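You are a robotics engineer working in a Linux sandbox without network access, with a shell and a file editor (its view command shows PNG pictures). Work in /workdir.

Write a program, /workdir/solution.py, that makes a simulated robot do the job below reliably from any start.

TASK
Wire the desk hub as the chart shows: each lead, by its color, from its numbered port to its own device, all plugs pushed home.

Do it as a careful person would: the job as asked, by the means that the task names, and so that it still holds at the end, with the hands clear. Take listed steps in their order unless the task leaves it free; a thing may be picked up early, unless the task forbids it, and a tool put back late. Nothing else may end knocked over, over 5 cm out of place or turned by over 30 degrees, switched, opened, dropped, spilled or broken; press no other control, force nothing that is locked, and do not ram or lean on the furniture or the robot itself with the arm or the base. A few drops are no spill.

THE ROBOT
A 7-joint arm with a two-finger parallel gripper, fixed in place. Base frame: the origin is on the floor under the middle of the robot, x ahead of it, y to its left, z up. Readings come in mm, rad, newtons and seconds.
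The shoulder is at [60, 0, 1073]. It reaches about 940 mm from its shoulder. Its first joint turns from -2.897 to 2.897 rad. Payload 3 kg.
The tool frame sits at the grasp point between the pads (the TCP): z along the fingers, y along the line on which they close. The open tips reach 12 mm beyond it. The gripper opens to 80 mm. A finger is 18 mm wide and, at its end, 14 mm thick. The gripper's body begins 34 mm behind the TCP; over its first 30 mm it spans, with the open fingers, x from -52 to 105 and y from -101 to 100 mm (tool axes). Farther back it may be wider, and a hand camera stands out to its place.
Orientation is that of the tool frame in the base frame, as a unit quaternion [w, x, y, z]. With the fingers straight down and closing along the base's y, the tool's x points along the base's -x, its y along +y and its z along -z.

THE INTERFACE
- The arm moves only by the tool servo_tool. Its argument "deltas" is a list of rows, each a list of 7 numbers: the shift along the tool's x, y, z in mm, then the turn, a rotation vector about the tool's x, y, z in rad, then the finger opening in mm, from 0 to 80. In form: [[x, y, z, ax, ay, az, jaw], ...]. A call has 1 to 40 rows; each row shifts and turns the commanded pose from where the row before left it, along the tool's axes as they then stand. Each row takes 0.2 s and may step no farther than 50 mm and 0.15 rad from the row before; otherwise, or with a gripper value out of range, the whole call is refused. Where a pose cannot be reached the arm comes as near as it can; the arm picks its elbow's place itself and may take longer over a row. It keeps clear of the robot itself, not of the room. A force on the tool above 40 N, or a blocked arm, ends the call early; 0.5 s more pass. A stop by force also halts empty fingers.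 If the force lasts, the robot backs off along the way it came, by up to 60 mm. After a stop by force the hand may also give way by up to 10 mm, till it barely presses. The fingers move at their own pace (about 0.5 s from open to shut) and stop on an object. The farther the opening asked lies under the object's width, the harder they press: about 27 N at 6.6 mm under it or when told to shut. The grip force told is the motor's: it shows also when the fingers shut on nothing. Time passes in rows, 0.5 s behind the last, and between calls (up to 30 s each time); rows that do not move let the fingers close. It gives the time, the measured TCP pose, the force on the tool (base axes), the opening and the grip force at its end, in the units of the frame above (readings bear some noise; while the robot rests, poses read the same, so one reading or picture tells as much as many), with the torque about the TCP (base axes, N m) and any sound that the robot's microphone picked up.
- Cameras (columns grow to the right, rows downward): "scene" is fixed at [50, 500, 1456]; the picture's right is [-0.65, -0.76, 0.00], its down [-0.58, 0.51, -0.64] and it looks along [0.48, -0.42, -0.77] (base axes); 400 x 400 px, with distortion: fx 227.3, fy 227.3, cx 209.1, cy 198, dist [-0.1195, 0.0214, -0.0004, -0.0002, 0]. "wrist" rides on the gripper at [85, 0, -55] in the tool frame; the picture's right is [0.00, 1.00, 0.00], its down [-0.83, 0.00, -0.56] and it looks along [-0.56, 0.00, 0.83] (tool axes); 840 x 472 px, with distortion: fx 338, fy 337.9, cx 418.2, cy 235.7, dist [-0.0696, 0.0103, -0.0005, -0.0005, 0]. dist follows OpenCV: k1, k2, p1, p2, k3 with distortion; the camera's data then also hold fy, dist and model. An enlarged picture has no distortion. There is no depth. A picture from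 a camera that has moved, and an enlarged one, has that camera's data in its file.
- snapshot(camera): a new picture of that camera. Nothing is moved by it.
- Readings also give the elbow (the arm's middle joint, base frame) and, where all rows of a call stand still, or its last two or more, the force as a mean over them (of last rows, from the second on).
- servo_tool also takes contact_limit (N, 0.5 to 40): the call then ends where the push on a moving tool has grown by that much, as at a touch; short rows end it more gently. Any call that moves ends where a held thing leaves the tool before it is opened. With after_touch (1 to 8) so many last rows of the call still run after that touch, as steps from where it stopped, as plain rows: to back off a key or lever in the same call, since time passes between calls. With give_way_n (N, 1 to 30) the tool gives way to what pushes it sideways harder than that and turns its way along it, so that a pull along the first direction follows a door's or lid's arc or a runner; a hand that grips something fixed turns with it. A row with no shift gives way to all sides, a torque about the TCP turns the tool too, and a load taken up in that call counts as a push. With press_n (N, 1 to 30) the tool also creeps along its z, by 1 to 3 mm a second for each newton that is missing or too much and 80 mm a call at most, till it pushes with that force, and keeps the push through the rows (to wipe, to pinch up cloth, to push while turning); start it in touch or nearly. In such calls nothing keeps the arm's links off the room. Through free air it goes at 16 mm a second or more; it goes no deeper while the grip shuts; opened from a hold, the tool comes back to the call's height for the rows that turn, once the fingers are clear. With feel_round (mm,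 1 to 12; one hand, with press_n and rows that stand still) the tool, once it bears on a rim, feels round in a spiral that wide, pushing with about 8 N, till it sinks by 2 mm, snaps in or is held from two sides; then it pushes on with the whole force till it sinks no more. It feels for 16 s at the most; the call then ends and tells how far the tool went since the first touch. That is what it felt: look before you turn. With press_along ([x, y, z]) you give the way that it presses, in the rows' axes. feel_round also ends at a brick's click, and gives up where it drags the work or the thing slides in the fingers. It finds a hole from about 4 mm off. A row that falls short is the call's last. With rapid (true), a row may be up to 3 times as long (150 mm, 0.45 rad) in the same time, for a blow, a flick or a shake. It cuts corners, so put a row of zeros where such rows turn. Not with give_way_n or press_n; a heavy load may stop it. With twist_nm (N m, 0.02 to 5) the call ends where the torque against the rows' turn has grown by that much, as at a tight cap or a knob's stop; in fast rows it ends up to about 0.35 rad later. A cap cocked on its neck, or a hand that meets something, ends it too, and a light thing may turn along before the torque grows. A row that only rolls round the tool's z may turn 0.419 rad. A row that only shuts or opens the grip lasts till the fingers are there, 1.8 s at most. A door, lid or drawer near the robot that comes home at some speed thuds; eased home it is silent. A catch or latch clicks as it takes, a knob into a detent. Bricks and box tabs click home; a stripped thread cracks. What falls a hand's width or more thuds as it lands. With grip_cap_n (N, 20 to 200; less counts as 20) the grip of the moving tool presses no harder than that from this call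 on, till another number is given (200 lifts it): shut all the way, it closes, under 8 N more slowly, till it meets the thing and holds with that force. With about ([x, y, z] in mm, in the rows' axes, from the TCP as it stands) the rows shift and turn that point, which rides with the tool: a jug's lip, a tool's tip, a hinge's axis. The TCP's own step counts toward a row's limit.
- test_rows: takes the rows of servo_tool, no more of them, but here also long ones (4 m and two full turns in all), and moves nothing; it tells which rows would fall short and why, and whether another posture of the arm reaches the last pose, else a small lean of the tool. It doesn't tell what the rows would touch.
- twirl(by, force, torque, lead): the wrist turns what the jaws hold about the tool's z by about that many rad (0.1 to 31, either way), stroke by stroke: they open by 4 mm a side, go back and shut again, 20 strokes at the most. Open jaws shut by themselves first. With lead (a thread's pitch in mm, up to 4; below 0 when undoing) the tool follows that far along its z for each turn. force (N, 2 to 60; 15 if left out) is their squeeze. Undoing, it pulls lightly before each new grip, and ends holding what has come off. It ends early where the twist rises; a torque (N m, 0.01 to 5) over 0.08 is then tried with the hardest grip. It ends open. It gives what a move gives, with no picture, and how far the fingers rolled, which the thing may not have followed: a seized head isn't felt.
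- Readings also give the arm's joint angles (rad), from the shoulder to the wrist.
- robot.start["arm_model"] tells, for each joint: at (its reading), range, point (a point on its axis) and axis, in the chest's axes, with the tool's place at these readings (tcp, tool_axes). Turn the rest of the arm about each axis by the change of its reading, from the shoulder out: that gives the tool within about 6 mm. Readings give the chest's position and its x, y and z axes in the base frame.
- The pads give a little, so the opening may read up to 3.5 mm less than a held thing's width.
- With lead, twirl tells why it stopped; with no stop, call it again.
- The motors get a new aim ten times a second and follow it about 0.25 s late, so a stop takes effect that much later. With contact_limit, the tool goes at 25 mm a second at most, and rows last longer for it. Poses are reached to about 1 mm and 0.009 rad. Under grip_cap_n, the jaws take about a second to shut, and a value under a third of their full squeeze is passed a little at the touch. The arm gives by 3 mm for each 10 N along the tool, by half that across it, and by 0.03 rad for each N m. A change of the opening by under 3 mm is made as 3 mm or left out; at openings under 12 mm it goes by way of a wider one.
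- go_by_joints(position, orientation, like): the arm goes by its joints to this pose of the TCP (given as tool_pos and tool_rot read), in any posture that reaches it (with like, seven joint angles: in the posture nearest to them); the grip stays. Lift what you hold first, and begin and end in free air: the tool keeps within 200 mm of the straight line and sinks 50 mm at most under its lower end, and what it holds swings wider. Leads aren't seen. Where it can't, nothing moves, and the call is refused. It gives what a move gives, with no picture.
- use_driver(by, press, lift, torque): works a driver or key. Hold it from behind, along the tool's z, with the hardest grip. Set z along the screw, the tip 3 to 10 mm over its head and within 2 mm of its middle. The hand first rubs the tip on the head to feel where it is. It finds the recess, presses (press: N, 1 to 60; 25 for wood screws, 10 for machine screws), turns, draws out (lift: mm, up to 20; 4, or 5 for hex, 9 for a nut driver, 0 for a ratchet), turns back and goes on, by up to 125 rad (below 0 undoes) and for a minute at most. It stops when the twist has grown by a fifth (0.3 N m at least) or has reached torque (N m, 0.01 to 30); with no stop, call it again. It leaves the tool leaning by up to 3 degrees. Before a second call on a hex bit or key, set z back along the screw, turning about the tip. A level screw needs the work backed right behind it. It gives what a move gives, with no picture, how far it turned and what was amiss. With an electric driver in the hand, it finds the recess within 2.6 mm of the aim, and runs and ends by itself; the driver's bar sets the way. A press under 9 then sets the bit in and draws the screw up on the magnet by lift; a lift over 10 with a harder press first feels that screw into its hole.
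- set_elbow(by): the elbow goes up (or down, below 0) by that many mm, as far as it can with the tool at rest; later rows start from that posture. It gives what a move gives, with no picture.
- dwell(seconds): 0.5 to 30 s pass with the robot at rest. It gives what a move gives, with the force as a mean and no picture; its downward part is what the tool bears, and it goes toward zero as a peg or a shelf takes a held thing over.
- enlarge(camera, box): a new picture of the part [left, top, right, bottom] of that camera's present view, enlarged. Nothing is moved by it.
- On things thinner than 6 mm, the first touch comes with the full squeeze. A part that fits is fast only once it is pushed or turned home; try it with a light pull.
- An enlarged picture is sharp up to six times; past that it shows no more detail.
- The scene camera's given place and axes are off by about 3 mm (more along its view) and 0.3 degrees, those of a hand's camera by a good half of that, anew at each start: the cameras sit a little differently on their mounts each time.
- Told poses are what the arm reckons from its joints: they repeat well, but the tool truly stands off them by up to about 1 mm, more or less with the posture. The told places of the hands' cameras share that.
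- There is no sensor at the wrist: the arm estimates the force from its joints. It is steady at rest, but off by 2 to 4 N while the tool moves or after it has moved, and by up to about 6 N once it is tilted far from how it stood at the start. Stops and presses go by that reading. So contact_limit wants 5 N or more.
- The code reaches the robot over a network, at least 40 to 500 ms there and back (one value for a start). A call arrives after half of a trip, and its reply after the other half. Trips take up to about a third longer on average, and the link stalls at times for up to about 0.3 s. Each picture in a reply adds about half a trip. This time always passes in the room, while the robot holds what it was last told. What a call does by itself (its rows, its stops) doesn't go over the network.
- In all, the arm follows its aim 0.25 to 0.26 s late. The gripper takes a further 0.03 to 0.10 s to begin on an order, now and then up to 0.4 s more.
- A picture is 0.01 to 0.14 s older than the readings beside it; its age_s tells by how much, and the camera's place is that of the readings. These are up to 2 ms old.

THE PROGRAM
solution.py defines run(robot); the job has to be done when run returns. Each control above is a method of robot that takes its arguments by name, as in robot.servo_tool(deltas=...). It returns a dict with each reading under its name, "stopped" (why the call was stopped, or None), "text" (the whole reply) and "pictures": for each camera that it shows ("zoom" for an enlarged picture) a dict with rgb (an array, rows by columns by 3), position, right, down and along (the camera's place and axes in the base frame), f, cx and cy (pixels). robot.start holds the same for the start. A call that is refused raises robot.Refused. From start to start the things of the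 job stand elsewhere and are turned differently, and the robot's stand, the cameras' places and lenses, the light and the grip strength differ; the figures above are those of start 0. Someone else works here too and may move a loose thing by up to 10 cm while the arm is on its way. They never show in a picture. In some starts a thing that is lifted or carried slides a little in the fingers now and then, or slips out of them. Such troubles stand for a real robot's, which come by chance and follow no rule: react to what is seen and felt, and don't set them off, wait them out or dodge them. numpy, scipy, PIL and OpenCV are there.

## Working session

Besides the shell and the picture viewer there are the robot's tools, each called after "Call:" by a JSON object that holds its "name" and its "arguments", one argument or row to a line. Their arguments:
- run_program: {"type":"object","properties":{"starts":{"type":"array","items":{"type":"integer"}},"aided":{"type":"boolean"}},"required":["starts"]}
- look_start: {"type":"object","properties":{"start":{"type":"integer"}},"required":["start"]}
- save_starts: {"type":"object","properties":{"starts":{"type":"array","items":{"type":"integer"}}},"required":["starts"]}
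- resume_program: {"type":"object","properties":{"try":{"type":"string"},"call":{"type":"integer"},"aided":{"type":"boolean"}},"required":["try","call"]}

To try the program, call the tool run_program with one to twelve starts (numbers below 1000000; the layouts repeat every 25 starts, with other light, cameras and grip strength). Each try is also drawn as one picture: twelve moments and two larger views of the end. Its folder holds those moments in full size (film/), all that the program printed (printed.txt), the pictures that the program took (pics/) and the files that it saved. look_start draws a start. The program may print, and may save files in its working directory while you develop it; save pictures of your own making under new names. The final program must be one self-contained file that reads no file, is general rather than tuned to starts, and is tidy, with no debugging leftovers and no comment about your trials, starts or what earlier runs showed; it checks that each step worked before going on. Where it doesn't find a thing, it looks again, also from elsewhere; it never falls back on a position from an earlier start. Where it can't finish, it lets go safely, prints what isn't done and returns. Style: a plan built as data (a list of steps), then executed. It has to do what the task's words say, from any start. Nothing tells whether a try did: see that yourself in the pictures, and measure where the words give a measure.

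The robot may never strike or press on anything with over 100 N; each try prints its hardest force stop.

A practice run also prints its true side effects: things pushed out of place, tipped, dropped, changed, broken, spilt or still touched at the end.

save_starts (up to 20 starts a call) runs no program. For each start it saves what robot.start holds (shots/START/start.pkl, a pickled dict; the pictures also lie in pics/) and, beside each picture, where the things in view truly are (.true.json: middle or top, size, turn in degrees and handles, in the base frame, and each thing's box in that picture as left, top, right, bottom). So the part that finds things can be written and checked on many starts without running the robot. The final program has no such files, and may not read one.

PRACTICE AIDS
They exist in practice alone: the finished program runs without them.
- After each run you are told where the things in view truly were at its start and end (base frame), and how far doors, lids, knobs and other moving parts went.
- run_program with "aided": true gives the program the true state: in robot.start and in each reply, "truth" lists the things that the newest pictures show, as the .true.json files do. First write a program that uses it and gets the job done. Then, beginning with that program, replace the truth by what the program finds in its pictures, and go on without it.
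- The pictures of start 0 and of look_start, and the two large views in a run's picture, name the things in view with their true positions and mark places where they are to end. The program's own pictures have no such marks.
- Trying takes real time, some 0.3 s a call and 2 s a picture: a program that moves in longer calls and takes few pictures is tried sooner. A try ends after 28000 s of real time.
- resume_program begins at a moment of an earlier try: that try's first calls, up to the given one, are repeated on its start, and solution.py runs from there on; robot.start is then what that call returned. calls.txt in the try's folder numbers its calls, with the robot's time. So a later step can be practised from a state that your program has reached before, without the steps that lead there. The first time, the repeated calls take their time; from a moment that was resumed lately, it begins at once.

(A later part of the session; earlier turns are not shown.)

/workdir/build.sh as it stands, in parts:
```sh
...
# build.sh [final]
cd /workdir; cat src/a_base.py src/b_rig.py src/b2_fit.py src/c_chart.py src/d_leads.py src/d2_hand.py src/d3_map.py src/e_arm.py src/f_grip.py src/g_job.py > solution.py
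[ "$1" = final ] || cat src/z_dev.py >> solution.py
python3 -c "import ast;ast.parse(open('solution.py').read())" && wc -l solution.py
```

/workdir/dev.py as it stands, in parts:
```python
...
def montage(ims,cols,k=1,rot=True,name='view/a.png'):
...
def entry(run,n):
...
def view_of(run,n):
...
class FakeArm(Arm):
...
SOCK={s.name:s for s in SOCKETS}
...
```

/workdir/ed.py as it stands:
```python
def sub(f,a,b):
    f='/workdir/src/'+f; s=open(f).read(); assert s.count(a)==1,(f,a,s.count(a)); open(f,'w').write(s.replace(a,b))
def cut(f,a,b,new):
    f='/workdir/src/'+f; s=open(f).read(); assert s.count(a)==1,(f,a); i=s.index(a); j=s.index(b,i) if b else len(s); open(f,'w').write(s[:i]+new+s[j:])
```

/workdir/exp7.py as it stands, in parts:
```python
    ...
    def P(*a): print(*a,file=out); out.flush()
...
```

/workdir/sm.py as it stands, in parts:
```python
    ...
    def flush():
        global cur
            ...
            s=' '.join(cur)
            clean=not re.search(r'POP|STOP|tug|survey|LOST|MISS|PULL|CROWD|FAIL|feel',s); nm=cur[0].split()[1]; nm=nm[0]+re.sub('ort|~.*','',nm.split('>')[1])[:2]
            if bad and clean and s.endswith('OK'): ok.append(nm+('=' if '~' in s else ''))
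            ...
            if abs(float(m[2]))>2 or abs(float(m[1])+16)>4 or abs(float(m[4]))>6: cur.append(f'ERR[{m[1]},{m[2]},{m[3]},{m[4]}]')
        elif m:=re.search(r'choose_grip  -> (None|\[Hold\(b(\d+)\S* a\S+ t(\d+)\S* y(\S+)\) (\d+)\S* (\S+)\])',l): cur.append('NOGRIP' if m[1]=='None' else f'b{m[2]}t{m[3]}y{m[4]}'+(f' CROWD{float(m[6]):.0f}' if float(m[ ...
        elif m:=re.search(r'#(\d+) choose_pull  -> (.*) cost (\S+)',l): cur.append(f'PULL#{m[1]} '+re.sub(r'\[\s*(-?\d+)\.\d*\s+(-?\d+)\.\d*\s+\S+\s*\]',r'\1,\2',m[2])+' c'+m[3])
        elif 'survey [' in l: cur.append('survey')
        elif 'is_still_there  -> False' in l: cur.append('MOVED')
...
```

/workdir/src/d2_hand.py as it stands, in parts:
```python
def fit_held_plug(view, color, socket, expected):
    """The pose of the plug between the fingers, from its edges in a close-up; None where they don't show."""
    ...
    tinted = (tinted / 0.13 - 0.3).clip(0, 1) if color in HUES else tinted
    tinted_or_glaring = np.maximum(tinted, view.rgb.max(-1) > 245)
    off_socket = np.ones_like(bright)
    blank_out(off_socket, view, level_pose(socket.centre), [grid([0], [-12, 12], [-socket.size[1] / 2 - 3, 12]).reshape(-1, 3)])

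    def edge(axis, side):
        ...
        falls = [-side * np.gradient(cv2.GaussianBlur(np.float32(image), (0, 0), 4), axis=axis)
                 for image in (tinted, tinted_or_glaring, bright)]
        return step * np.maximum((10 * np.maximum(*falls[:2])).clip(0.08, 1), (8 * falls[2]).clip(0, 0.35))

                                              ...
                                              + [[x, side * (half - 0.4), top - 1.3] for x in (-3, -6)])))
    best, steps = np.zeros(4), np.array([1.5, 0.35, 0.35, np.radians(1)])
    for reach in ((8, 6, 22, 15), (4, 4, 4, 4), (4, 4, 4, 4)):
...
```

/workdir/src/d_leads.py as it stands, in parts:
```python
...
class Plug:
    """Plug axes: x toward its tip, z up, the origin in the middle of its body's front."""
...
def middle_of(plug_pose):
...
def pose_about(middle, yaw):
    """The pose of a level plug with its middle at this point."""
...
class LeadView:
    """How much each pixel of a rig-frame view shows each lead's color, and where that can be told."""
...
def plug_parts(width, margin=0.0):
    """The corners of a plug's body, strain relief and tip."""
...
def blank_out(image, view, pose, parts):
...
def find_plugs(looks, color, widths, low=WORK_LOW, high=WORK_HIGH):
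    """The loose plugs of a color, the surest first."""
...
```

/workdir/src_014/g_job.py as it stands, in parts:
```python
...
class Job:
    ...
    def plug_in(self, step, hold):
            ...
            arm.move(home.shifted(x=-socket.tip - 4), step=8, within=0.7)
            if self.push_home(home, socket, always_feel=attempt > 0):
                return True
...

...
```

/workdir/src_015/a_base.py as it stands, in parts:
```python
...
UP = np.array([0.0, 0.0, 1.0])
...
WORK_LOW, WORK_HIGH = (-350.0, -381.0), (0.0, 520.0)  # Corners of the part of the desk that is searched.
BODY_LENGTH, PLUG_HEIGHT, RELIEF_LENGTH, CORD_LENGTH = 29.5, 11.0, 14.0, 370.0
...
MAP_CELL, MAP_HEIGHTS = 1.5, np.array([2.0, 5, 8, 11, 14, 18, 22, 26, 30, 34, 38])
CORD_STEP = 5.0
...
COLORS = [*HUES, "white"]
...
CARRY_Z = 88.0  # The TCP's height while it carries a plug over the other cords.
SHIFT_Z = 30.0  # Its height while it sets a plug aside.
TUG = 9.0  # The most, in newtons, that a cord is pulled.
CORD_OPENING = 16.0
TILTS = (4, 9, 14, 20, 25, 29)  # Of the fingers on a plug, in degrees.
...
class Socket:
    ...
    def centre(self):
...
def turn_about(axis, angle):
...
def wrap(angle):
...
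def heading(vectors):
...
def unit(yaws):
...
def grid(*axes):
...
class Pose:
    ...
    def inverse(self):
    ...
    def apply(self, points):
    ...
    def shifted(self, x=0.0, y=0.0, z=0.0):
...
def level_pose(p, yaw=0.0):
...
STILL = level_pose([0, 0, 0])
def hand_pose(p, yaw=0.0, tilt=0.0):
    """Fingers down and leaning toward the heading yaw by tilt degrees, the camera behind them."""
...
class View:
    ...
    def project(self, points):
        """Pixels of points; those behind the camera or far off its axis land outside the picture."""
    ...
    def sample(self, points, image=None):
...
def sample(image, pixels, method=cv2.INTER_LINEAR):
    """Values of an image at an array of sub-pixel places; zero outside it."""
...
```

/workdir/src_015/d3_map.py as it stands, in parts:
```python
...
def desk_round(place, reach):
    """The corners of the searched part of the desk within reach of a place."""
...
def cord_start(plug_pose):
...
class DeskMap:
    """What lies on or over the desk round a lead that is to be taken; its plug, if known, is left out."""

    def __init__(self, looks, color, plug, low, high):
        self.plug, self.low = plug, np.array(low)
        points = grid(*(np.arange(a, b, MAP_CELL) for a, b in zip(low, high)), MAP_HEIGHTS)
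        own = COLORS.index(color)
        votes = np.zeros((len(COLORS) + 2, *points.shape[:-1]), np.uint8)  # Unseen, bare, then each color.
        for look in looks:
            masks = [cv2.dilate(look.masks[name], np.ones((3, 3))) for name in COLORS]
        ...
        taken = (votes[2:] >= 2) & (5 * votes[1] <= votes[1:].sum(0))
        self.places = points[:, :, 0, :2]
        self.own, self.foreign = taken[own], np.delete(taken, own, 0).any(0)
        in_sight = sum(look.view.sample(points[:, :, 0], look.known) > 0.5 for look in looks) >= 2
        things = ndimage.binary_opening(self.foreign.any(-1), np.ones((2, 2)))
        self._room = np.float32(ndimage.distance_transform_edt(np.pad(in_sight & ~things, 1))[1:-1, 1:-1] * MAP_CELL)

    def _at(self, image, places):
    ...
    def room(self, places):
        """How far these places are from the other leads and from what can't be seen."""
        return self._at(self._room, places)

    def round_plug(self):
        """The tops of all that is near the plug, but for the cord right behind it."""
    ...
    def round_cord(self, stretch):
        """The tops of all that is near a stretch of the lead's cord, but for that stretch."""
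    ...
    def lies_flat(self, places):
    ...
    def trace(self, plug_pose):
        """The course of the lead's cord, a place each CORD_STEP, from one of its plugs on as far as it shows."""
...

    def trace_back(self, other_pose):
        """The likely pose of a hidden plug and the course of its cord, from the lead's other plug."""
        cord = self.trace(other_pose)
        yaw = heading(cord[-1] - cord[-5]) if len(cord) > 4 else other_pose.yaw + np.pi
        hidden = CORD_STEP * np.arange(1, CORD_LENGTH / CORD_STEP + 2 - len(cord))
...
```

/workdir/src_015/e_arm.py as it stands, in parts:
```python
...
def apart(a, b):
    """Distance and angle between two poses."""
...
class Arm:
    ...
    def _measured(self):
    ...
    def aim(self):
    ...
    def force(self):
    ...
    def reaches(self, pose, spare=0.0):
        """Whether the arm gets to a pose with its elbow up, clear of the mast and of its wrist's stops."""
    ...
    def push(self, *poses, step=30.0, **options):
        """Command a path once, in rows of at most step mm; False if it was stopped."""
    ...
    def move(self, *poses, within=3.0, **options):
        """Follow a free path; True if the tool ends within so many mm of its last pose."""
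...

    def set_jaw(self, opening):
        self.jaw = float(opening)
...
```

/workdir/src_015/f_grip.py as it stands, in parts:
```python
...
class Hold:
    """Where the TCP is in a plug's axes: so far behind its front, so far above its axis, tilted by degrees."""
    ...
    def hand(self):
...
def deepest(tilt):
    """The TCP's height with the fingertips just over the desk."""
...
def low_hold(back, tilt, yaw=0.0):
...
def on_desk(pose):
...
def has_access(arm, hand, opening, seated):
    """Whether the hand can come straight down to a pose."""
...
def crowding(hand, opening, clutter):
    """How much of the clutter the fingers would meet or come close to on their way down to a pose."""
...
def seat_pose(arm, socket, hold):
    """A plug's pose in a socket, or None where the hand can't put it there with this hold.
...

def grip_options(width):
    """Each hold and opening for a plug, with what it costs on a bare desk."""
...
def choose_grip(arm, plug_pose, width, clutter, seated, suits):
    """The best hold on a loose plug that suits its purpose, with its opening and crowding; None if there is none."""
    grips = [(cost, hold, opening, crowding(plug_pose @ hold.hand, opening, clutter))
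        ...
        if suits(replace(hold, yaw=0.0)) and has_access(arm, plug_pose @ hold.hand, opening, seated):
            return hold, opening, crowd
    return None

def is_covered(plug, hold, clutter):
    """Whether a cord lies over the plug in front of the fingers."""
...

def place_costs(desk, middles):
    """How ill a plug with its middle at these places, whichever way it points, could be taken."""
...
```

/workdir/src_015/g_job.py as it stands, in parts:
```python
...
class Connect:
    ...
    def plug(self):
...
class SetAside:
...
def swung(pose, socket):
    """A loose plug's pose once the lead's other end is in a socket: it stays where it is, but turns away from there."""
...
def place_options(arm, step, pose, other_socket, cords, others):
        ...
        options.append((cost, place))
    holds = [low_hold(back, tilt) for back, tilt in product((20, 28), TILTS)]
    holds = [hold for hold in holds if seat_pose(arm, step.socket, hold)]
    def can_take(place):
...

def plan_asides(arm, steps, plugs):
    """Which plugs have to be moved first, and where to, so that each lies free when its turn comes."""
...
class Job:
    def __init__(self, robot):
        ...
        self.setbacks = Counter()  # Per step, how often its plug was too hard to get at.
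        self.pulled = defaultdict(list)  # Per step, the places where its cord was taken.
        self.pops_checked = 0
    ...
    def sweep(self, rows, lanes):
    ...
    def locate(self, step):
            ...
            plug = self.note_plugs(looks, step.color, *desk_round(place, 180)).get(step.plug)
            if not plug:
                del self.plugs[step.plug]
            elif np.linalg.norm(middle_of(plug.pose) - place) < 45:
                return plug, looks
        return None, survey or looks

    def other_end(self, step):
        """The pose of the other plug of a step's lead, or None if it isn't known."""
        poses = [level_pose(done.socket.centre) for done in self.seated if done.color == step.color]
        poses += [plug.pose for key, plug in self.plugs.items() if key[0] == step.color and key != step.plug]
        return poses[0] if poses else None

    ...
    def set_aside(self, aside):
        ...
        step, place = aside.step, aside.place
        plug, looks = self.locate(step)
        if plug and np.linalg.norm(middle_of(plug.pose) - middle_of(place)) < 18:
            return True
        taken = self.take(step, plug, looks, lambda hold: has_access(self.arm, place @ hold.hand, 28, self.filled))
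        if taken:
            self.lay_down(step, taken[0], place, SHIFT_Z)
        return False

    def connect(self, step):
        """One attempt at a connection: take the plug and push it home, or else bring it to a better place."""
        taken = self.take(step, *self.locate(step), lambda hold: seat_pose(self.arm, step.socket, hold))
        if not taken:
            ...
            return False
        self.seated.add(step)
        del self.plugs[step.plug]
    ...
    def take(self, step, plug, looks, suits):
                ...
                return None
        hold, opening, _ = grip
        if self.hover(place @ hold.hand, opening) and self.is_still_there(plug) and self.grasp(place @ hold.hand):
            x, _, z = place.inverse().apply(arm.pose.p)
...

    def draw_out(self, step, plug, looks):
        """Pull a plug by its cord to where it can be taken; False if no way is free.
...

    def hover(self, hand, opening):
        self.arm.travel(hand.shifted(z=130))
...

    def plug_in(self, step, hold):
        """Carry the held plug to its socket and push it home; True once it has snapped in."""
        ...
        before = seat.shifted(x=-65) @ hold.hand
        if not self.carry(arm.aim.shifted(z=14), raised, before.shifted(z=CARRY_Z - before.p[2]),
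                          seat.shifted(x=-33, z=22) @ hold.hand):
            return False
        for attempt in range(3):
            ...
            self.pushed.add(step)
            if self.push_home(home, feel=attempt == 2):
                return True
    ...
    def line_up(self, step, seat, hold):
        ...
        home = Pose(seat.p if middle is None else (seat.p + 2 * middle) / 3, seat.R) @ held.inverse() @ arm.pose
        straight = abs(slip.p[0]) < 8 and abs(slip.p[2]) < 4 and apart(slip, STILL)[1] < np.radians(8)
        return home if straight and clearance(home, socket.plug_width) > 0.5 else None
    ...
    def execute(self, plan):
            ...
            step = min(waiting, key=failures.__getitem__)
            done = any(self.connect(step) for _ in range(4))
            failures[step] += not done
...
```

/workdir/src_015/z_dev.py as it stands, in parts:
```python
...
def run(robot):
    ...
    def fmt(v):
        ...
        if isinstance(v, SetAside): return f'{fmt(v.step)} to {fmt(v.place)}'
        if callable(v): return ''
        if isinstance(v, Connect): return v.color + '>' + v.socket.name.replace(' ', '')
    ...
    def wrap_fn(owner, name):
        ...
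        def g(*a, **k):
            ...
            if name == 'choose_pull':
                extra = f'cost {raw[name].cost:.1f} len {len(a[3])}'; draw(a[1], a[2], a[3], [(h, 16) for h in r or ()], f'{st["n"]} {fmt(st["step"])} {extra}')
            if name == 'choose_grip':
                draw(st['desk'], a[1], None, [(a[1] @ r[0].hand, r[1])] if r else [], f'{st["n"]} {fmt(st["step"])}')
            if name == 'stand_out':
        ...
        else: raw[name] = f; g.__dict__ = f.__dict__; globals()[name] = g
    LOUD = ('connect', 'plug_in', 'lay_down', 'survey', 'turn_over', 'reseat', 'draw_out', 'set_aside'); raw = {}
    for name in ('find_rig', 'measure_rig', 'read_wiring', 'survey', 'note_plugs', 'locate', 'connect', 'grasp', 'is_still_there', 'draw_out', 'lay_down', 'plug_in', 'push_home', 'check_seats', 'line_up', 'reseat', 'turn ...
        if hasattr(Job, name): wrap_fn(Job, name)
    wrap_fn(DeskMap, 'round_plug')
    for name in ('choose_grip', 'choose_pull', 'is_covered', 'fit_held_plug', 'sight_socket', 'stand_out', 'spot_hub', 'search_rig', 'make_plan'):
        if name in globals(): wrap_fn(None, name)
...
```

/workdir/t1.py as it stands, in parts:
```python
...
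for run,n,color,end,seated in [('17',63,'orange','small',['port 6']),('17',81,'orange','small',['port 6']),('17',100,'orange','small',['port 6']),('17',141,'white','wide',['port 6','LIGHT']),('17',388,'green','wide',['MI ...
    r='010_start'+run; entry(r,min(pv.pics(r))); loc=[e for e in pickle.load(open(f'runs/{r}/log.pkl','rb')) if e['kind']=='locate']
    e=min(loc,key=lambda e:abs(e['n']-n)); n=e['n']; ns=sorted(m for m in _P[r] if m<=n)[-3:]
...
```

```bash
cd /workdir; cat > tmp_a.py <<'E'
from dev import *
src=open('src/d2_hand.py').read().replace("    best, steps = np.zeros(4)","    global DBG; DBG=(edges,off_socket)\n    best, steps = np.zeros(4)")
exec(src); ims=[]
for n in (493,533):
    r='015_start0'; e=entry(r,n)[1]; x=e['ctx']; s=SOCK[x['socket']]; exp=Pose(*e['tool'])@Hold(*x['hold']).hand.inverse(); v=view_of(r,n)
    fit_held_plug(v,x['color'],s,exp); b,st=fit_held_plug.info; print(b*[1,1,1,57.3],st)
    edges,off=DBG; print([round(float(v.sample(exp.shifted(z=.5).apply(p),im).mean()),2) for im,p in edges])
    im=v.rgb.copy(); im[off==0]*=.6
    for P,c in((exp,(0,255,0)),(exp@Pose(b[:3],turn_about(1,b[3])),(255,0,255))):
        for _,p in edges:
            for q in v.project(P.apply(p)): cv2.circle(im,tuple(np.int32(q)),1,c,-1)
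    ims+=[im[120:340,310:530],np.dstack([edges[0][0],edges[1][0],edges[2][0]+edges[3][0]])[120:340,310:530]*255]
montage(ims,4,1.7)
E
python3 tmp_a.py
```

```text
[-0.17  0.19 -3.11  6.44] [0.94 0.92 0.55 0.54]
[0.15, 0.43, 0.51, 0.56]Traceback (most recent call last):
  File "/workdir/tmp_a.py", line 11, in <module>
    for q in v.project(P.apply(p)): cv2.circle(im,tuple(np.int32(q)),1,c,-1)
                                    ~~~~~~~~~~^^^^^^^^^^^^^^^^^^^^^^^^^^^^^^
cv2.error: OpenCV(4.12.0) :-1: error: (-5:Bad argument) in function 'circle'
> Overload resolution failed:
>  - Can't parse 'center'. Expected sequence length 2, got 5
>  - Can't parse 'center'. Expected sequence length 2, got 5
```

View /workdir/view/a.png

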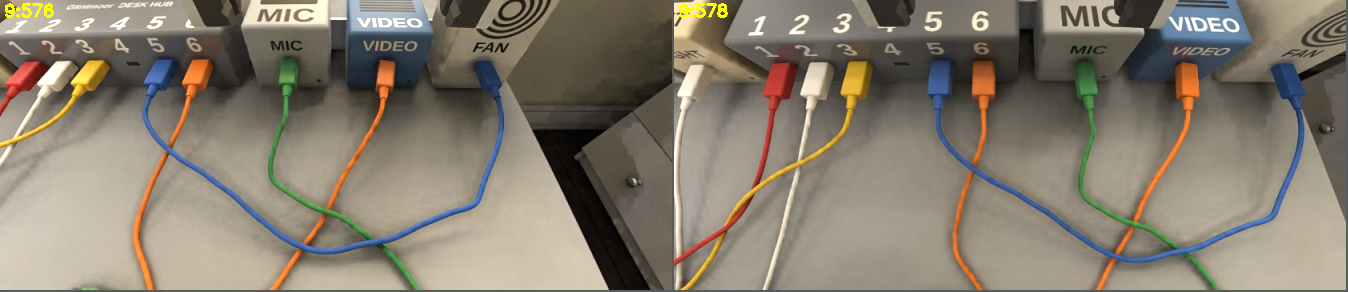

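```bash
cd /workdir; sed -i 's/v.project(P.apply(p))/v.project(P.apply(p.reshape(-1,3)))/; s/tuple(np.int32(q))/(int(q[0]),int(q[1]))/' tmp_a.py; python3 tmp_a.py
```

```text
[-0.17  0.19 -3.11  6.44] [0.94 0.92 0.55 0.54]
[0.15, 0.43, 0.51, 0.56]
[-3.33  0.04 -1.32  7.11] [0.86 0.78 0.55 0.54]
[0.26, 0.04, 0.58, 0.52]
```

View /workdir/view/a.png

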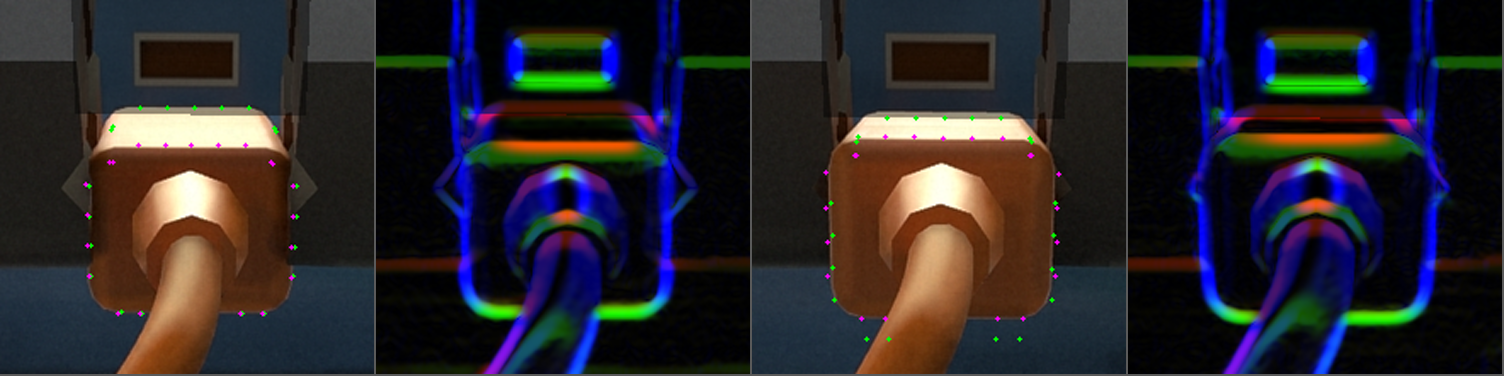

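```bash
cd /workdir; cat > e1.py <<'E'
from ed import *
f='d2_hand.py'
sub(f,'''for image in (tinted, tinted_or_glaring, bright)]
        return step * np.maximum((10 * np.maximum(*falls[:2])).clip(0.08, 1), (8 * falls[2]).clip(0, 0.35))''','''for image in (tinted_or_glaring, tinted, bright)]
        return step * np.maximum((10 * falls[0]).clip(0.08, 1), (8 * np.maximum(*falls[1:])).clip(0, 0.35))''')
sub(f,'-socket.size[1] / 2 - 3, 12]','-socket.size[1] / 2 - 2.2, 12]')
sub(f,'view.rgb.max(-1) > 245','view.rgb.max(-1) > 235')
E
python3 e1.py; export OMP_NUM_THREADS=1; python3 t17.py 014 015
```

```text
015_start0 533 orange VIDEO old [-3.3, 0.0, -1.3, 7.1] new [-2.7  0.1  0.4  3.2] true [-0.4 -0.1  1. ] 2
015_start0 539 orange VIDEO old [-5.5, 0.2, -1.0, 7.2] new [-5.5  0.2  2.   1. ] true [-3.   0.1  1.8] 0
015_start0 546 orange VIDEO old [-9.5, 0.2, -1.1, 7.3] new [-9.7  0.2  3.3 -1.7] true [-7.5 -0.5  2.3] -3
015_start0 493 orange VIDEO old [-0.2, 0.2, -3.1, 6.4] new [ 0.   0.2 -0.   0. ] true [-0.1 -0.2 -0.3] 0
015_start0 501 orange VIDEO old [0.2, 0.1, -3.2, 6.4] new [ 0.   0.1  1.  -2.4] true [-0.7 -0.4  0.4] -2
308
```

```bash
cd /workdir; cat > e1.py <<'E'
from ed import *
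f='a_base.py'
sub(f,'''SHIFT_Z = 30.0  # Its height while it sets a plug aside.
''','''HIGH_Z = 190.0  # Its height where the trailing cord would sweep other plugs along.
ASIDE_Z = 30.0  # Its height while it sets a plug aside.
SLIDE_SHARE = 0.82  # How much of the fingers' way a plug follows when they press on its top.
''')
f='d3_map.py'
sub(f,'''    """What lies on or over the desk round a lead that is to be taken; its plug, if known, is left out."""

    def __init__(self, looks, color, plug, low, high):
        self.plug, self.low = plug, np.array(low)
''','''    """What lies on or over the desk round a lead that is to be taken; its plug, if known, is left out.

    The lead's other plug has the pose fellow, if that is known.
    """

    def __init__(self, looks, color, plug, fellow, low=WORK_LOW, high=WORK_HIGH):
        self.plug, self.fellow, self.low = plug, fellow, np.array(low)
''')
sub(f,'''        things = ndimage.binary_opening(self.foreign.any(-1), np.ones((2, 2)))
''','''        at_fellow = np.linalg.norm(self.places - middle_of(fellow)[:2], axis=-1) < 20 if fellow else False
        things = ndimage.binary_opening(self.foreign.any(-1) | self.own.any(-1) & at_fellow, np.ones((2, 2)))
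''')
sub(f,'''are from the other leads and from what can't be seen."""
        return self._at(self._room, places)
''','''are from the other leads and plugs, and from what can't be seen."""
        return self._at(self._room, places)

    def span(self, places):
        """How far these places are from where the cord leaves the lead's other plug."""
        return np.linalg.norm(places - (cord_start(self.fellow) if self.fellow else places), axis=-1)
''')
sub(f,'''    def trace_back(self, other_pose):''','''    def trace_back(self):''')
sub(f,'''        cord = self.trace(other_pose)
        yaw = heading(cord[-1] - cord[-5]) if len(cord) > 4 else other_pose.yaw + np.pi''','''        cord = self.trace(self.fellow)
        yaw = heading(cord[-1] - cord[-5]) if len(cord) > 4 else self.fellow.yaw + np.pi''')
f='e_arm.py'
sub(f,'''    def set_jaw(self''','''    def wipe(self, pose, force):
        """Go to a pose while pressing down with a force."""
        self.push(pose, step=4, press_n=force, press_along=(self.aim.R.T @ -UP).tolist())
        self._aim = self._measured()

    def set_jaw(self''')
f='f_grip.py'
sub(f,'''def grip_options(width):''','''def can_take(arm, plug_pose, socket, seated=()):
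    """Whether a plug that lies free at this pose can be gripped so that it goes into its socket."""
    holds = (low_hold(back, tilt) for back, tilt in product((20, 28), TILTS))
    return any(has_access(arm, plug_pose @ hold.hand, 24, seated) and seat_pose(arm, socket, hold) for hold in holds)


def grip_options(width):''')
cut(f,'def place_costs',None,'''# ---------------------------------------------------------------- freeing a plug


@dataclass(frozen=True)
class Shift:
    """A way to move a plug that can't well be gripped: where the hand takes hold and where it lets go."""
    cost: float
    start: Pose
    end: Pose


def place_costs(desk, middles):
    """How ill a plug with its middle at these places, whichever way it points, could be taken."""
    x, y = np.moveaxis(middles, -1, 0)
    astray = np.max([x + 120, -250 - x, -320 - y, y - 400], 0)
    taut = desk.span(middles) - CORD_LENGTH + 20
    return np.maximum(48 - desk.room(middles), 0) ** 2 / 60 + np.maximum(astray, 0) / 3 + np.maximum(taut, 0) / 10


def free_place(arm, desk, socket, hold, seated):
    """A good place near its socket to lay a held plug down, or None."""
    middles = grid(np.arange(-230, -90, 10), np.arange(-320, 401, 10)).reshape(-1, 2)
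    costs = place_costs(desk, middles) + np.linalg.norm(middles - socket.centre[:2], axis=1) / 80
    places = (pose_about([*middle, PLUG_HEIGHT / 2], 0) for middle in middles[np.argsort(costs)[:80]])
    return next((place for place in places if has_access(arm, place @ hold.hand, 28, seated)), None)


def crossings(desk, starts, ends, margin):
    """For what length straight ways come within a margin of the other leads."""
    ways = starts + (ends - starts) * np.linspace(0, 1, 40)[:, None, None]
    seen = (ways > WORK_LOW).all(-1)
    return ((desk.room(ways) < margin) & seen).mean(0) * np.linalg.norm(ends - starts, axis=-1)


def repeat_cost(place, tried):
    return sum(4 * np.exp(-np.sum((old - place) ** 2) / 300) for old in tried)


def hand_on_top(point, yaw, tilt):
    """The hand with its fingertips, or their lowest edge if it is tilted, on a point."""
    ahead = 12 * np.sin(np.radians(tilt)) - 9 * np.sign(tilt) * np.cos(np.radians(tilt))
    return hand_pose([*point[:2] - ahead * unit(yaw), point[2] + deepest(tilt) - 0.9], yaw, tilt)


def choose_slide(arm, desk, socket, seated, tried, limit):
    """The best way to press on a plug's top and slide it to a freer place; None if none costs less than the limit."""
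    pose, clutter = desk.plug.pose, desk.round_plug()
    middle, across = middle_of(pose)[:2], pose.yaw - np.copysign(np.pi / 2, pose.yaw)
    presses = []
    for offset, yaw, tilt in product((0, -9, 9), (pose.yaw, across, 0), (0, 12, 24, -12)):
        hand = hand_on_top(pose.apply([offset - BODY_LENGTH / 2, 0, PLUG_HEIGHT / 2]), yaw, tilt)
        if has_access(arm, hand, 0, seated):
            crowd = crowding(hand, -4, clutter[clutter[:, 2] > PLUG_HEIGHT - 1])
            presses.append((abs(offset) / 9 + abs(tilt) / 24 + crowd / 2 + repeat_cost(middle, tried), hand))
    shifts = grid(*[np.arange(-100, 101, 10)] * 2).reshape(-1, 2)
    distances, ends = np.linalg.norm(shifts, axis=1), middle + shifts
    tips = pose.apply([[4, 0, 0], [-BODY_LENGTH, 0, 0]])[:, :2]
    costs = place_costs(desk, ends) + distances / 40 + sum(crossings(desk, tip, tip + shifts, 7) for tip in tips) / 12
    possible = (distances > 15) & (crossings(desk, middle, ends, min(desk.room(middle) - 2, 12)) == 0)
    best = None
    for cost, shift in sorted(zip(costs[possible], shifts[possible]), key=lambda option: option[0]):
        for press_cost, hand in sorted(presses, key=lambda press: press[0]):
            if cost + press_cost >= limit or not can_take(arm, on_desk(pose).shifted(*shift), socket, seated):
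                break
            end = hand.shifted(*shift / SLIDE_SHARE)
            if has_access(arm, end, 0, seated):
                limit, best = cost + press_cost, Shift(cost + press_cost, hand, end)
    return best


def hand_on_cord(place, yaw, tilt):
    return hand_pose([*place - 12 * np.sin(np.radians(tilt)) * unit(yaw), deepest(tilt)], yaw, tilt)


def pull_options(desk, cord, index, middle):
    """Where a cord, held at one of its places, may be drawn: the cost, the end of the way and the plug's turn.

    The plug, with its middle at the given place, trails like a rod.
    """
    shifts = grid(*[np.arange(-232.5, 233, 15)] * 2).reshape(-1, 2)
    distances, ends, rod = np.linalg.norm(shifts, axis=1), cord[index] + shifts, middle - cord[index]
    length = np.linalg.norm(rod)
    skew = wrap(heading(rod) - heading(-shifts))
    turns = 2 * np.arctan(np.tan(skew / 2) * np.exp(-distances / length)) - skew
    middles = ends + length * unit(heading(rod) + turns)
    slack = CORD_LENGTH - index * CORD_STEP - desk.span(ends)
    costs = (place_costs(desk, middles) + distances / 40 + np.abs(skew) + np.maximum(60 - slack, 0) / 10
             + crossings(desk, cord[index], ends, 20) / 10 + crossings(desk, middle, middles, 6) / 15)
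    possible = ((np.abs(skew) < 1.8) & (distances > 35) & (ends[:, 0] < -60) & (crossings(desk, cord[index], ends, 12) == 0)
                & ((slack > 25) | (desk.span(ends) < desk.span(cord[index]))))
    return [(costs[i], ends[i], turns[i]) for i in np.argsort(costs) if possible[i]][:25]


def choose_pull(arm, desk, plug_pose, cord, seated, tried, limit):
    """The best way to free a plug by pulling its cord; None if none costs less than the limit."""
    best = None
    for index in range(3, min(len(cord) - 2, 45), 2):
        place, along = cord[index], heading(cord[index - 2] - cord[index + 2])
        clutter = desk.round_cord(cord[max(index - 7, 0):index + 8])
        hands = [hand_on_cord(place, yaw, tilt) for tilt in (0, 12, -12) for yaw in (along, along + np.pi)]
        hands = [hand for hand in hands if has_access(arm, hand, CORD_OPENING, seated)]
        if not hands or not desk.lies_flat(place):
            continue
        base = index / 8 + 3 * crowding(hands[0], CORD_OPENING + 6, clutter) + repeat_cost(place, tried)
        for cost, end, turn in pull_options(desk, cord, index, middle_of(plug_pose)[:2]) if base < limit else ():
            if base + cost >= limit:
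                break
            pulls = (Shift(base + cost, hand, hand_on_cord(end, hand.yaw + turn, tilt))
                     for tilt in (0, 14, -14, -25) for hand in hands if max(abs(hand.yaw), abs(hand.yaw + turn)) < 2.2)
            pull = next((pull for pull in pulls if has_access(arm, pull.end, CORD_OPENING, seated)), None)
            if pull:
                limit, best = pull.cost, pull
    return best
''')
f='g_job.py'
cut(f,'''    holds = [low_hold(back, tilt) for back''','''def plan_asides''','''
    def will_do(place):
        poses = [place, swung(place, other_socket).shifted(x=15)] if other_socket else [place]
        return all(can_take(arm, taken, step.socket) for taken in poses)

    best = sorted(options[1:], key=lambda option: option[0])[:70]
    return [(options[0][0] + 8 * (not will_do(pose)), pose)] + [option for option in best if will_do(option[1])]


''')
sub(f,'''        self.pulled = defaultdict(list)  # Per step, the places where its cord was taken.''','''        self.shifted = defaultdict(list)  # Per step, the places where its lead was taken to free the plug.''')
sub(f,'place, SHIFT_Z)','place, ASIDE_Z)')
cut(f,'''        taken = self.take(step, *self.locate(step)''','''        self.seated.add(step)''','''        plug, looks = self.locate(step)
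        taken = self.take(step, plug, looks, lambda hold: seat_pose(self.arm, step.socket, hold))
        if not taken:
            return False
        hold, place = taken
        if not self.plug_in(step, hold):
            desk = DeskMap(looks, step.color, plug, self.other_end(step))
            self.lay_down(step, hold, free_place(self.arm, desk, step.socket, hold, self.filled) or place, CARRY_Z)
            return False
''')
cut(f,'''        if not plug:
            self.draw_out(step, None, looks)''','''        hold, opening, _ = grip''','''        if not plug:
            self.free_plug(step, None, looks, np.inf)
            return None
        place, middle = on_desk(plug.pose), middle_of(plug.pose)
        clutter = DeskMap(looks, step.color, plug, None, *desk_round(middle, 110)).round_plug()
        hold, opening, crowd = choose_grip(arm, place, width, clutter, self.filled, suits)
        if crowd + 1.5 * self.setbacks[step] > 2 * (1 + len(self.shifted[step])):
            looks = looks + self.sweep([-320], middle[1] + np.array([-140, 0, 140]))
            if self.free_plug(step, plug, looks, crowd) or not hold:
                return None
''')
sub(f,'''        hold, opening, _ = grip
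''','')
cut(f,'''    def draw_out(''','''    def hover(''','''    def free_plug(self, step, plug, looks, crowd):
        """Slide a crowded plug, or pull it by its cord, to where it can be taken; False if no way is worth it.

        A plug that is hidden is traced from the lead's other end.
        """
        arm, tried = self.arm, self.shifted[step]
        desk = DeskMap(looks, step.color, plug, self.other_end(step))
        if not plug and not desk.fellow:
            return False
        pose, cord = (plug.pose, desk.trace(plug.pose)) if plug else desk.trace_back()
        worth = min(2 + 1.5 * crowd, 18) + 6 * self.setbacks[step]
        slide = plug and choose_slide(arm, desk, step.socket, self.filled, tried, worth)
        pull = choose_pull(arm, desk, pose, cord, self.filled, tried, slide.cost - 1 if slide else worth)
        if not pull and not slide:
            self.setbacks[step] += np.isinf(crowd)
            return False
        self.setbacks[step] = 0
        tried.append((pull or slide).start.apply([0, 0, 12])[:2])
        self.expect(step, (self.pull(pull) if pull else self.slide(slide)) @ pose)
        return True

    def pull(self, shift):
        """Take a cord and draw it along; returns the motion that its plug is likely to have made."""
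        arm, motion = self.arm, STILL
        if self.hover(shift.start, CORD_OPENING) and self.grasp(shift.start) and 0.8 < arm.width < 7:
            arm.push(shift.start.shifted(z=8), shift.end.shifted(z=8), step=5, contact_limit=0.8 * TUG)
            motion = on_desk(arm.pose) @ on_desk(shift.start).inverse()
            arm.push(arm.aim.shifted(z=-5), contact_limit=6)
        self.let_go(CORD_OPENING, warily=True)
        return motion

    def slide(self, shift):
        """Press the shut fingers on a plug and move them along; returns the motion that it is likely to have made."""
        arm, motion = self.arm, STILL
        if self.hover(shift.start, 0) and arm.move(shift.start.shifted(z=12), step=15, within=1.5):
            arm.push(shift.start.shifted(z=-3), step=1.5, contact_limit=6)
            if arm.pose.p[2] < shift.start.p[2] + 6:
                arm.wipe(arm.aim.shifted(*shift.end.p - shift.start.p), 9)
                motion = level_pose(SLIDE_SHARE * (arm.pose.p - shift.start.p))
        self.let_go(0)
        return motion

''')
sub(f,'''    def plug_in(self, step, hold):''','''    def way_over(self, step, start, goal):
        """The hand's poses between two places; high, as far as the cord allows, where other plugs wait below."""
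        fellow, way = self.other_end(step) or start, [start]
        ys = start.p[1], goal.p[1], fellow.p[1]
        if any(min(ys) - 20 < plug.pose.p[1] < max(ys) + 20 and plug.color != step.color for plug in self.plugs.values()):
            for pose in (between(start, goal, share) for share in (0.25, 0.5, 0.75, 1)):
                span = np.linalg.norm(pose.p[:2] - cord_start(fellow))
                height = np.sqrt(np.clip((CORD_LENGTH - 40) ** 2 - span ** 2, CARRY_Z ** 2, HIGH_Z ** 2))
                way.append(pose.shifted(z=height - CARRY_Z))
        return [start] + [pose for pose in way[1:] if self.arm.reaches(pose)] + [goal]

    def plug_in(self, step, hold):''')
sub(f,'''        if not self.carry(arm.aim.shifted(z=14), raised, before.shifted(z=CARRY_Z - before.p[2]),
                          seat.shifted(x=-33, z=22) @ hold.hand):
''','''        way = self.way_over(step, raised, before.shifted(z=CARRY_Z - before.p[2]))
        if not self.carry(arm.aim.shifted(z=14), *way, seat.shifted(x=-33, z=22) @ hold.hand):
''')
sub(f,'feel=attempt == 2','feel=attempt > 0')
sub(f,'np.radians(8)','np.radians(12)')
sub(f,'for _ in range(4))','for _ in range(5))')
f='f_grip.py'
sub(f,'''with its opening and crowding; None if there is none."""''','''with its opening and crowding, which is endless if none does."""''')
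sub(f,'''            return hold, opening, crowd
    return None''','''            return hold, opening, crowd
    return None, 0.0, np.inf''')
f='z_dev.py'
sub(f,"        if callable(v)","        if isinstance(v, Shift): return f'[{fmt(v.start)} {fmt(v.end)}] cost {v.cost:.1f}'\n        if callable(v)")
sub(f,'''extra = f'cost {raw[name].cost:.1f} len {len(a[3])}'; draw(a[1], a[2], a[3], [(h, 16) for h in r or ()], f'{st["n"]} {fmt(st["step"])} {extra}')''','''extra = f'limit {a[6]:.1f}'; sl = st.pop('slide', None); u = r or sl
                draw(a[1], a[2], a[3], [(h, 16 if r else 0) for h in ((u.start, u.end) if u else ())], f'{st["n"]} {fmt(st["step"])} pull {r and round(r.cost, 1)} slide {sl and round(sl.cost, 1)}')
            if name == 'choose_slide': st['slide'] = r''')
sub(f,"[(a[1] @ r[0].hand, r[1])] if r else []","[(a[1] @ r[0].hand, r[1])] if r[0] else []")
sub(f,"'reseat', 'draw_out', 'set_aside'); raw","'reseat', 'pull', 'slide', 'set_aside'); raw")
sub(f,"'draw_out', 'lay_down'","'pull', 'slide', 'way_over', 'lay_down'")
sub(f,"'choose_pull', 'is_covered'","'choose_pull', 'choose_slide', 'free_place', 'is_covered'")
sub(f,"> 1500","> 1800")
s=open('sm.py').read()
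s=s.replace("choose_grip  -> (None|","choose_grip  -> (\\[None|").replace("if m[1]=='None' else f'b","if m[1]=='[None' else f'b")
a=s.index("        elif m:=re.search(r'#(\\d+) choose_pull"); b=s.index("        elif 'survey [' in l")
s=s[:a]+'''        elif m:=re.search(r'> #(\\d+) (pull|slide) \\[ (.*) cost (\\S+?)\\]',l): cur.append(f'{m[2].upper()}#{m[1]} '+re.sub(r'\\[\\s*(-?\\d+)\\.\\d*\\s+(-?\\d+)\\.\\d*\\s+\\S+\\s*\\]',r'\\1,\\2',m[3])+' c'+m[4])
'''+s[b:]
s=s.replace("PULL|CROWD","PULL|SLIDE|CROWD")
open('sm.py','w').write(s)
E
python3 e1.py; ./build.sh
cat > t18.py <<'E'
# t18.py RUN start:n ... : replay free_plug's choice on logged looks
from dev import *
import re
ims=[]
for a in sys.argv[2:]:
    st,n=a.split(':'); r=f'{sys.argv[1]}_start{st}'; L=open(f'runs/{r}/log.txt').read()
    m=re.search(rf'> #{n} draw_out \[ (\w+)>(\w+) .*?\[((?:v\d+ ?)+)\]',L); col=m[1]; sock=SOCK[m[2].replace('port','port ')]; ns=[int(x) for x in re.findall(r'\d+',m[3])]
    done=[(x[1],SOCK[x[2].replace('port','port ')]) for x in re.finditer(r'> #\d+ connect \[ (\w+)>(\w+)\](?:(?!> #\d+ connect).)*?connect  -> True',L[:m.start()],re.S)]
    seated=[s for _,s in done]; looks=[LeadView(view_of(r,k),seated) for k in ns]; e=entry(r,ns[0])[1]; arm=FakeArm(Pose(*e['frame']))
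    lo=[x for x in pickle.load(open(f'runs/{r}/log.pkl','rb')) if x['kind']=='locate' and x['n']<=int(n)][-1]['plug']; plug=Plug(col,Pose(lo[0],lo[1]),lo[2],0)
    fel=[level_pose(s.centre) for c,s in done if c==col] or [p.pose for p in find_plugs(looks,col,[14,17],*desk_round(plug.pose.p,200)) if apart(p.pose,plug.pose)[0]>8]
    t=time.time(); desk=DeskMap(looks,col,plug,fel[0] if fel else None); t1=time.time(); sl=choose_slide(arm,desk,sock,seated,[],30); t2=time.time(); cord=desk.trace(plug.pose); pu=choose_pull(arm,desk,plug.pose,cord,seated,[],30)
    print(a,col,sock.name,'slide',sl and (round(sl.cost,1),(sl.end.p-sl.start.p)[:2].round(),round(np.degrees(sl.start.yaw))),'pull',pu and (round(pu.cost,1),(pu.end.p-pu.start.p)[:2].round()),'t',round(t1-t,1),round(t2-t1,1),round(time.time()-t2,1))
    im=np.zeros(desk.own.shape[:2]+(3,),np.uint8)+np.uint8(np.clip(desk._room,0,48)*1.2)[...,None]
    im[desk.foreign.any(-1)]=150; im[desk.foreign[...,4:].any(-1)]=255; im[desk.own.any(-1)]=(255,160,0); im=cv2.resize(im,None,fx=1.5,fy=1.5,interpolation=cv2.INTER_NEAREST)
    poly=lambda pts,c:cv2.polylines(im,[np.int32((np.asarray(pts)[...,:2]-desk.low)[...,::-1])],True,c,1)
    box=[[0,8,0],[0,-8,0],[-29.5,-8,0],[-29.5,8,0]]; poly(plug.pose.apply(box),(255,0,255))
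    if sl: poly(plug.pose.shifted(*(sl.end.p-sl.start.p)*SLIDE_SHARE).apply(box),(0,255,0)); poly(sl.start.apply([[9,14,12],[9,-14,12],[-9,-14,12],[-9,14,12]]),(0,200,255))
    if pu: poly([pu.start.p,pu.end.p],(255,0,0))
    c=int(np.clip(plug.pose.p[1]+381-180,0,540)); im=np.ascontiguousarray(im[::-1,c:c+360][:,::-1]); cv2.putText(im,f'{a} s{sl and round(sl.cost)} p{pu and round(pu.cost)}',(4,340),0,.5,(255,255,0),1); ims.append(im)
montage(ims,4,1,rot=False)
E
python3 t18.py 015 7:441 12:459 13:460 13:687 16:44 16:73 0:295 16:480 2:410 8:632 14:397 7:642
```

```text
1745 solution.py
7:441 red port 1 slide (np.float64(11.2), array([ 37., -49.]), -64) pull (np.float64(28.4), array([22., 52.])) t 0.9 0.1 1.0
12:459 orange port 6 slide (np.float64(20.9), array([-24.,  37.]), -9) pull None t 0.9 0.1 0.9
13:460 white port 2 slide (np.float64(9.1), array([-73., -85.]), -4) pull (np.float64(11.6), array([  22., -140.])) t 1.0 0.1 1.0
13:687 yellow CARDS slide (np.float64(0.8), array([-37., -12.]), -9) pull None t 0.9 0.1 0.9
16:44 green port 4 slide (np.float64(8.2), array([-24., 110.]), 35) pull (np.float64(20.3), array([-52., 128.])) t 0.9 0.1 0.9
16:73 green MIC slide (np.float64(4.6), array([ 49., -24.]), -12) pull (np.float64(20.7), array([ 38., 218.])) t 0.9 0.1 0.7
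0:295 red port 1 slide (np.float64(13.0), array([  0., -49.]), -88) pull None t 1.0 0.1 1.0
16:480 red port 1 slide (np.float64(0.6), array([  0., -24.]), -52) pull (np.float64(14.2), array([38., 98.])) t 0.8 0.1 1.0
2:410 green port 4 slide (np.float64(14.8), array([ 0., 37.]), 4) pull (np.float64(10.2), array([ -67., -113.])) t 0.9 0.1 1.1
8:632 blue FAN slide (np.float64(15.7), array([37., 37.]), 32) pull (np.float64(21.6), array([  68., -142.])) t 0.9 0.1 1.1
14:397 blue port 5 slide (np.float64(24.0), array([-37.,  24.]), 0) pull (np.float64(12.0), array([ -68., -128.])) t 0.9 0.1 1.0
7:642 yellow port 3 slide (np.float64(3.2), array([-61., -61.]), -5) pull (np.float64(13.4), array([-93.,  82.])) t 0.9 0.1 1.1
```

View /workdir/view/a.png

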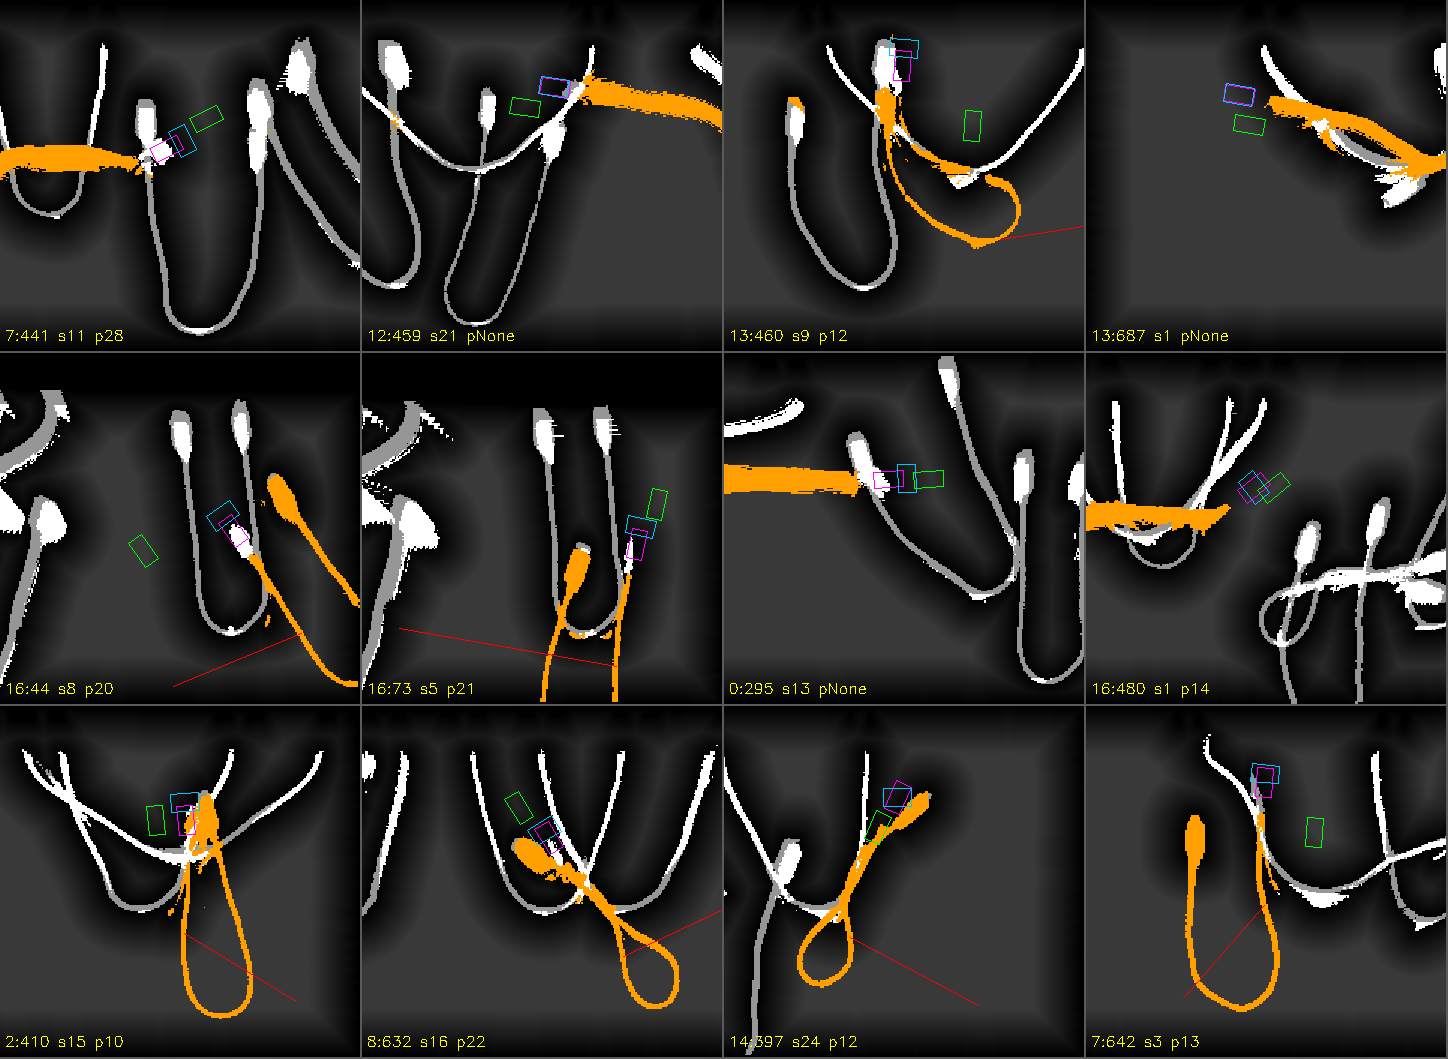

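```bash
cd /workdir; cat > e1.py <<'E'
from ed import *
f='d3_map.py'
cut(f,'''        votes = np.zeros((len(COLORS) + 2''','''        self.places = ''','''        votes = np.zeros((len(COLORS) + 3, *points.shape[:-1]), np.uint8)  # Unseen, bare, the plug, then each color.
        for look in looks:
            off_plug = np.ones_like(look.known)
            if plug:
                blank_out(off_plug, look.view, plug.pose, plug_parts(plug.width, 2.0))
            masks = [cv2.dilate(look.masks[name], np.ones((3, 3))) for name in COLORS]
            layers = [np.zeros_like(off_plug), off_plug * (np.max(masks, 0) < 0.5), (1 - off_plug) / 2]
            layers += [mask * off_plug if name in (color, "white") else mask for name, mask in zip(COLORS, masks)]
            labels = np.uint8(np.where(look.known > 0.5, np.argmax(layers, 0), 0))
            labels = sample(labels, look.view.project(points), cv2.INTER_NEAREST)
            votes += labels == np.arange(len(votes)).reshape(-1, 1, 1, 1)
        empty, colored = votes[1] + votes[2] * (MAP_HEIGHTS > PLUG_HEIGHT), votes[3:]
        taken = (colored >= 2) & (4 * empty <= colored.sum(0))
        if plug:
            x, y, z = np.moveaxis(plug.pose.inverse().apply(points), -1, 0)
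            taken &= ~((x < 1) & (x > -BODY_LENGTH - 1) & (np.abs(y) < plug.width / 2 + 1) & (z < PLUG_HEIGHT / 2 + 1))
''')
sub('f_grip.py','''    taut = desk.span(middles) - CORD_LENGTH + 20
    return np.maximum(48 - desk.room(middles), 0) ** 2 / 60 + np.maximum(astray, 0) / 3 + np.maximum(taut, 0) / 10''','''    taut = np.maximum(desk.span(middles) - CORD_LENGTH + 20, 0)
    return np.maximum(48 - desk.room(middles), 0) ** 2 / 60 + np.maximum(astray, 0) / 3 + taut ** 2 / 200''')
s=open('t18.py').read()
s=s.replace("    print(a,col,sock.name,","    cl=DeskMap(looks[:3],col,plug,None,*desk_round(middle_of(plug.pose),110)).round_plug(); g=choose_grip(arm,on_desk(plug.pose),sock.plug_width,cl,seated,lambda h:seat_pose(arm,sock,h))\n    print(a,col,sock.name,'crowd',round(g[2],1),g[0] and is_covered(plug,g[0],cl),").replace("round(sl.cost,1)","round(float(sl.cost),1)").replace("round(pu.cost,1)","round(float(pu.cost),1)").replace("[:2].round(),","[:2].round().tolist(),").replace("[:2].round()),'t',round(t1-t,1),round(t2-t1,1),round(time.time()-t2,1))","[:2].round().tolist()))")
open('t18.py','w').write(s)
E
python3 e1.py; python3 t18.py 015 7:441 12:459 13:460 13:687 16:44 16:73 0:295 16:480 2:410 8:632 14:397 7:642
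```

```text
7:441 red port 1 crowd 11.0 False slide (11.8, [24.0, -37.0], 26) pull (27.7, [22.0, 52.0])
12:459 orange port 6 crowd inf None slide None pull None
13:460 white port 2 crowd 24.1 False slide (5.6, [-73.0, -85.0], 0) pull (11.4, [22.0, -140.0])
13:687 yellow CARDS crowd inf None slide (0.8, [-37.0, -12.0], -9) pull None
16:44 green port 4 crowd 2.9 False slide (6.9, [-73.0, 0.0], 35) pull (16.1, [-52.0, 112.0])
16:73 green MIC crowd 5.4 False slide (1.6, [37.0, -24.0], -12) pull (17.5, [-8.0, -82.0])
0:295 red port 1 crowd 0.7 False slide (19.5, [0.0, -24.0], -88) pull None
16:480 red port 1 crowd 5.5 False slide (0.6, [0.0, -24.0], -52) pull (14.2, [38.0, 98.0])
2:410 green port 4 crowd 27.1 False slide (9.3, [0.0, 24.0], -86) pull (9.4, [-67.0, -113.0])
8:632 blue FAN crowd 47.8 False slide (13.9, [37.0, 37.0], 32) pull (21.0, [68.0, -142.0])
14:397 blue port 5 crowd 29.1 False slide (23.4, [-37.0, 24.0], -23) pull (11.8, [-68.0, -128.0])
7:642 yellow port 3 crowd 11.3 False slide (2.8, [-61.0, -61.0], -5) pull (12.9, [-93.0, 82.0])
```

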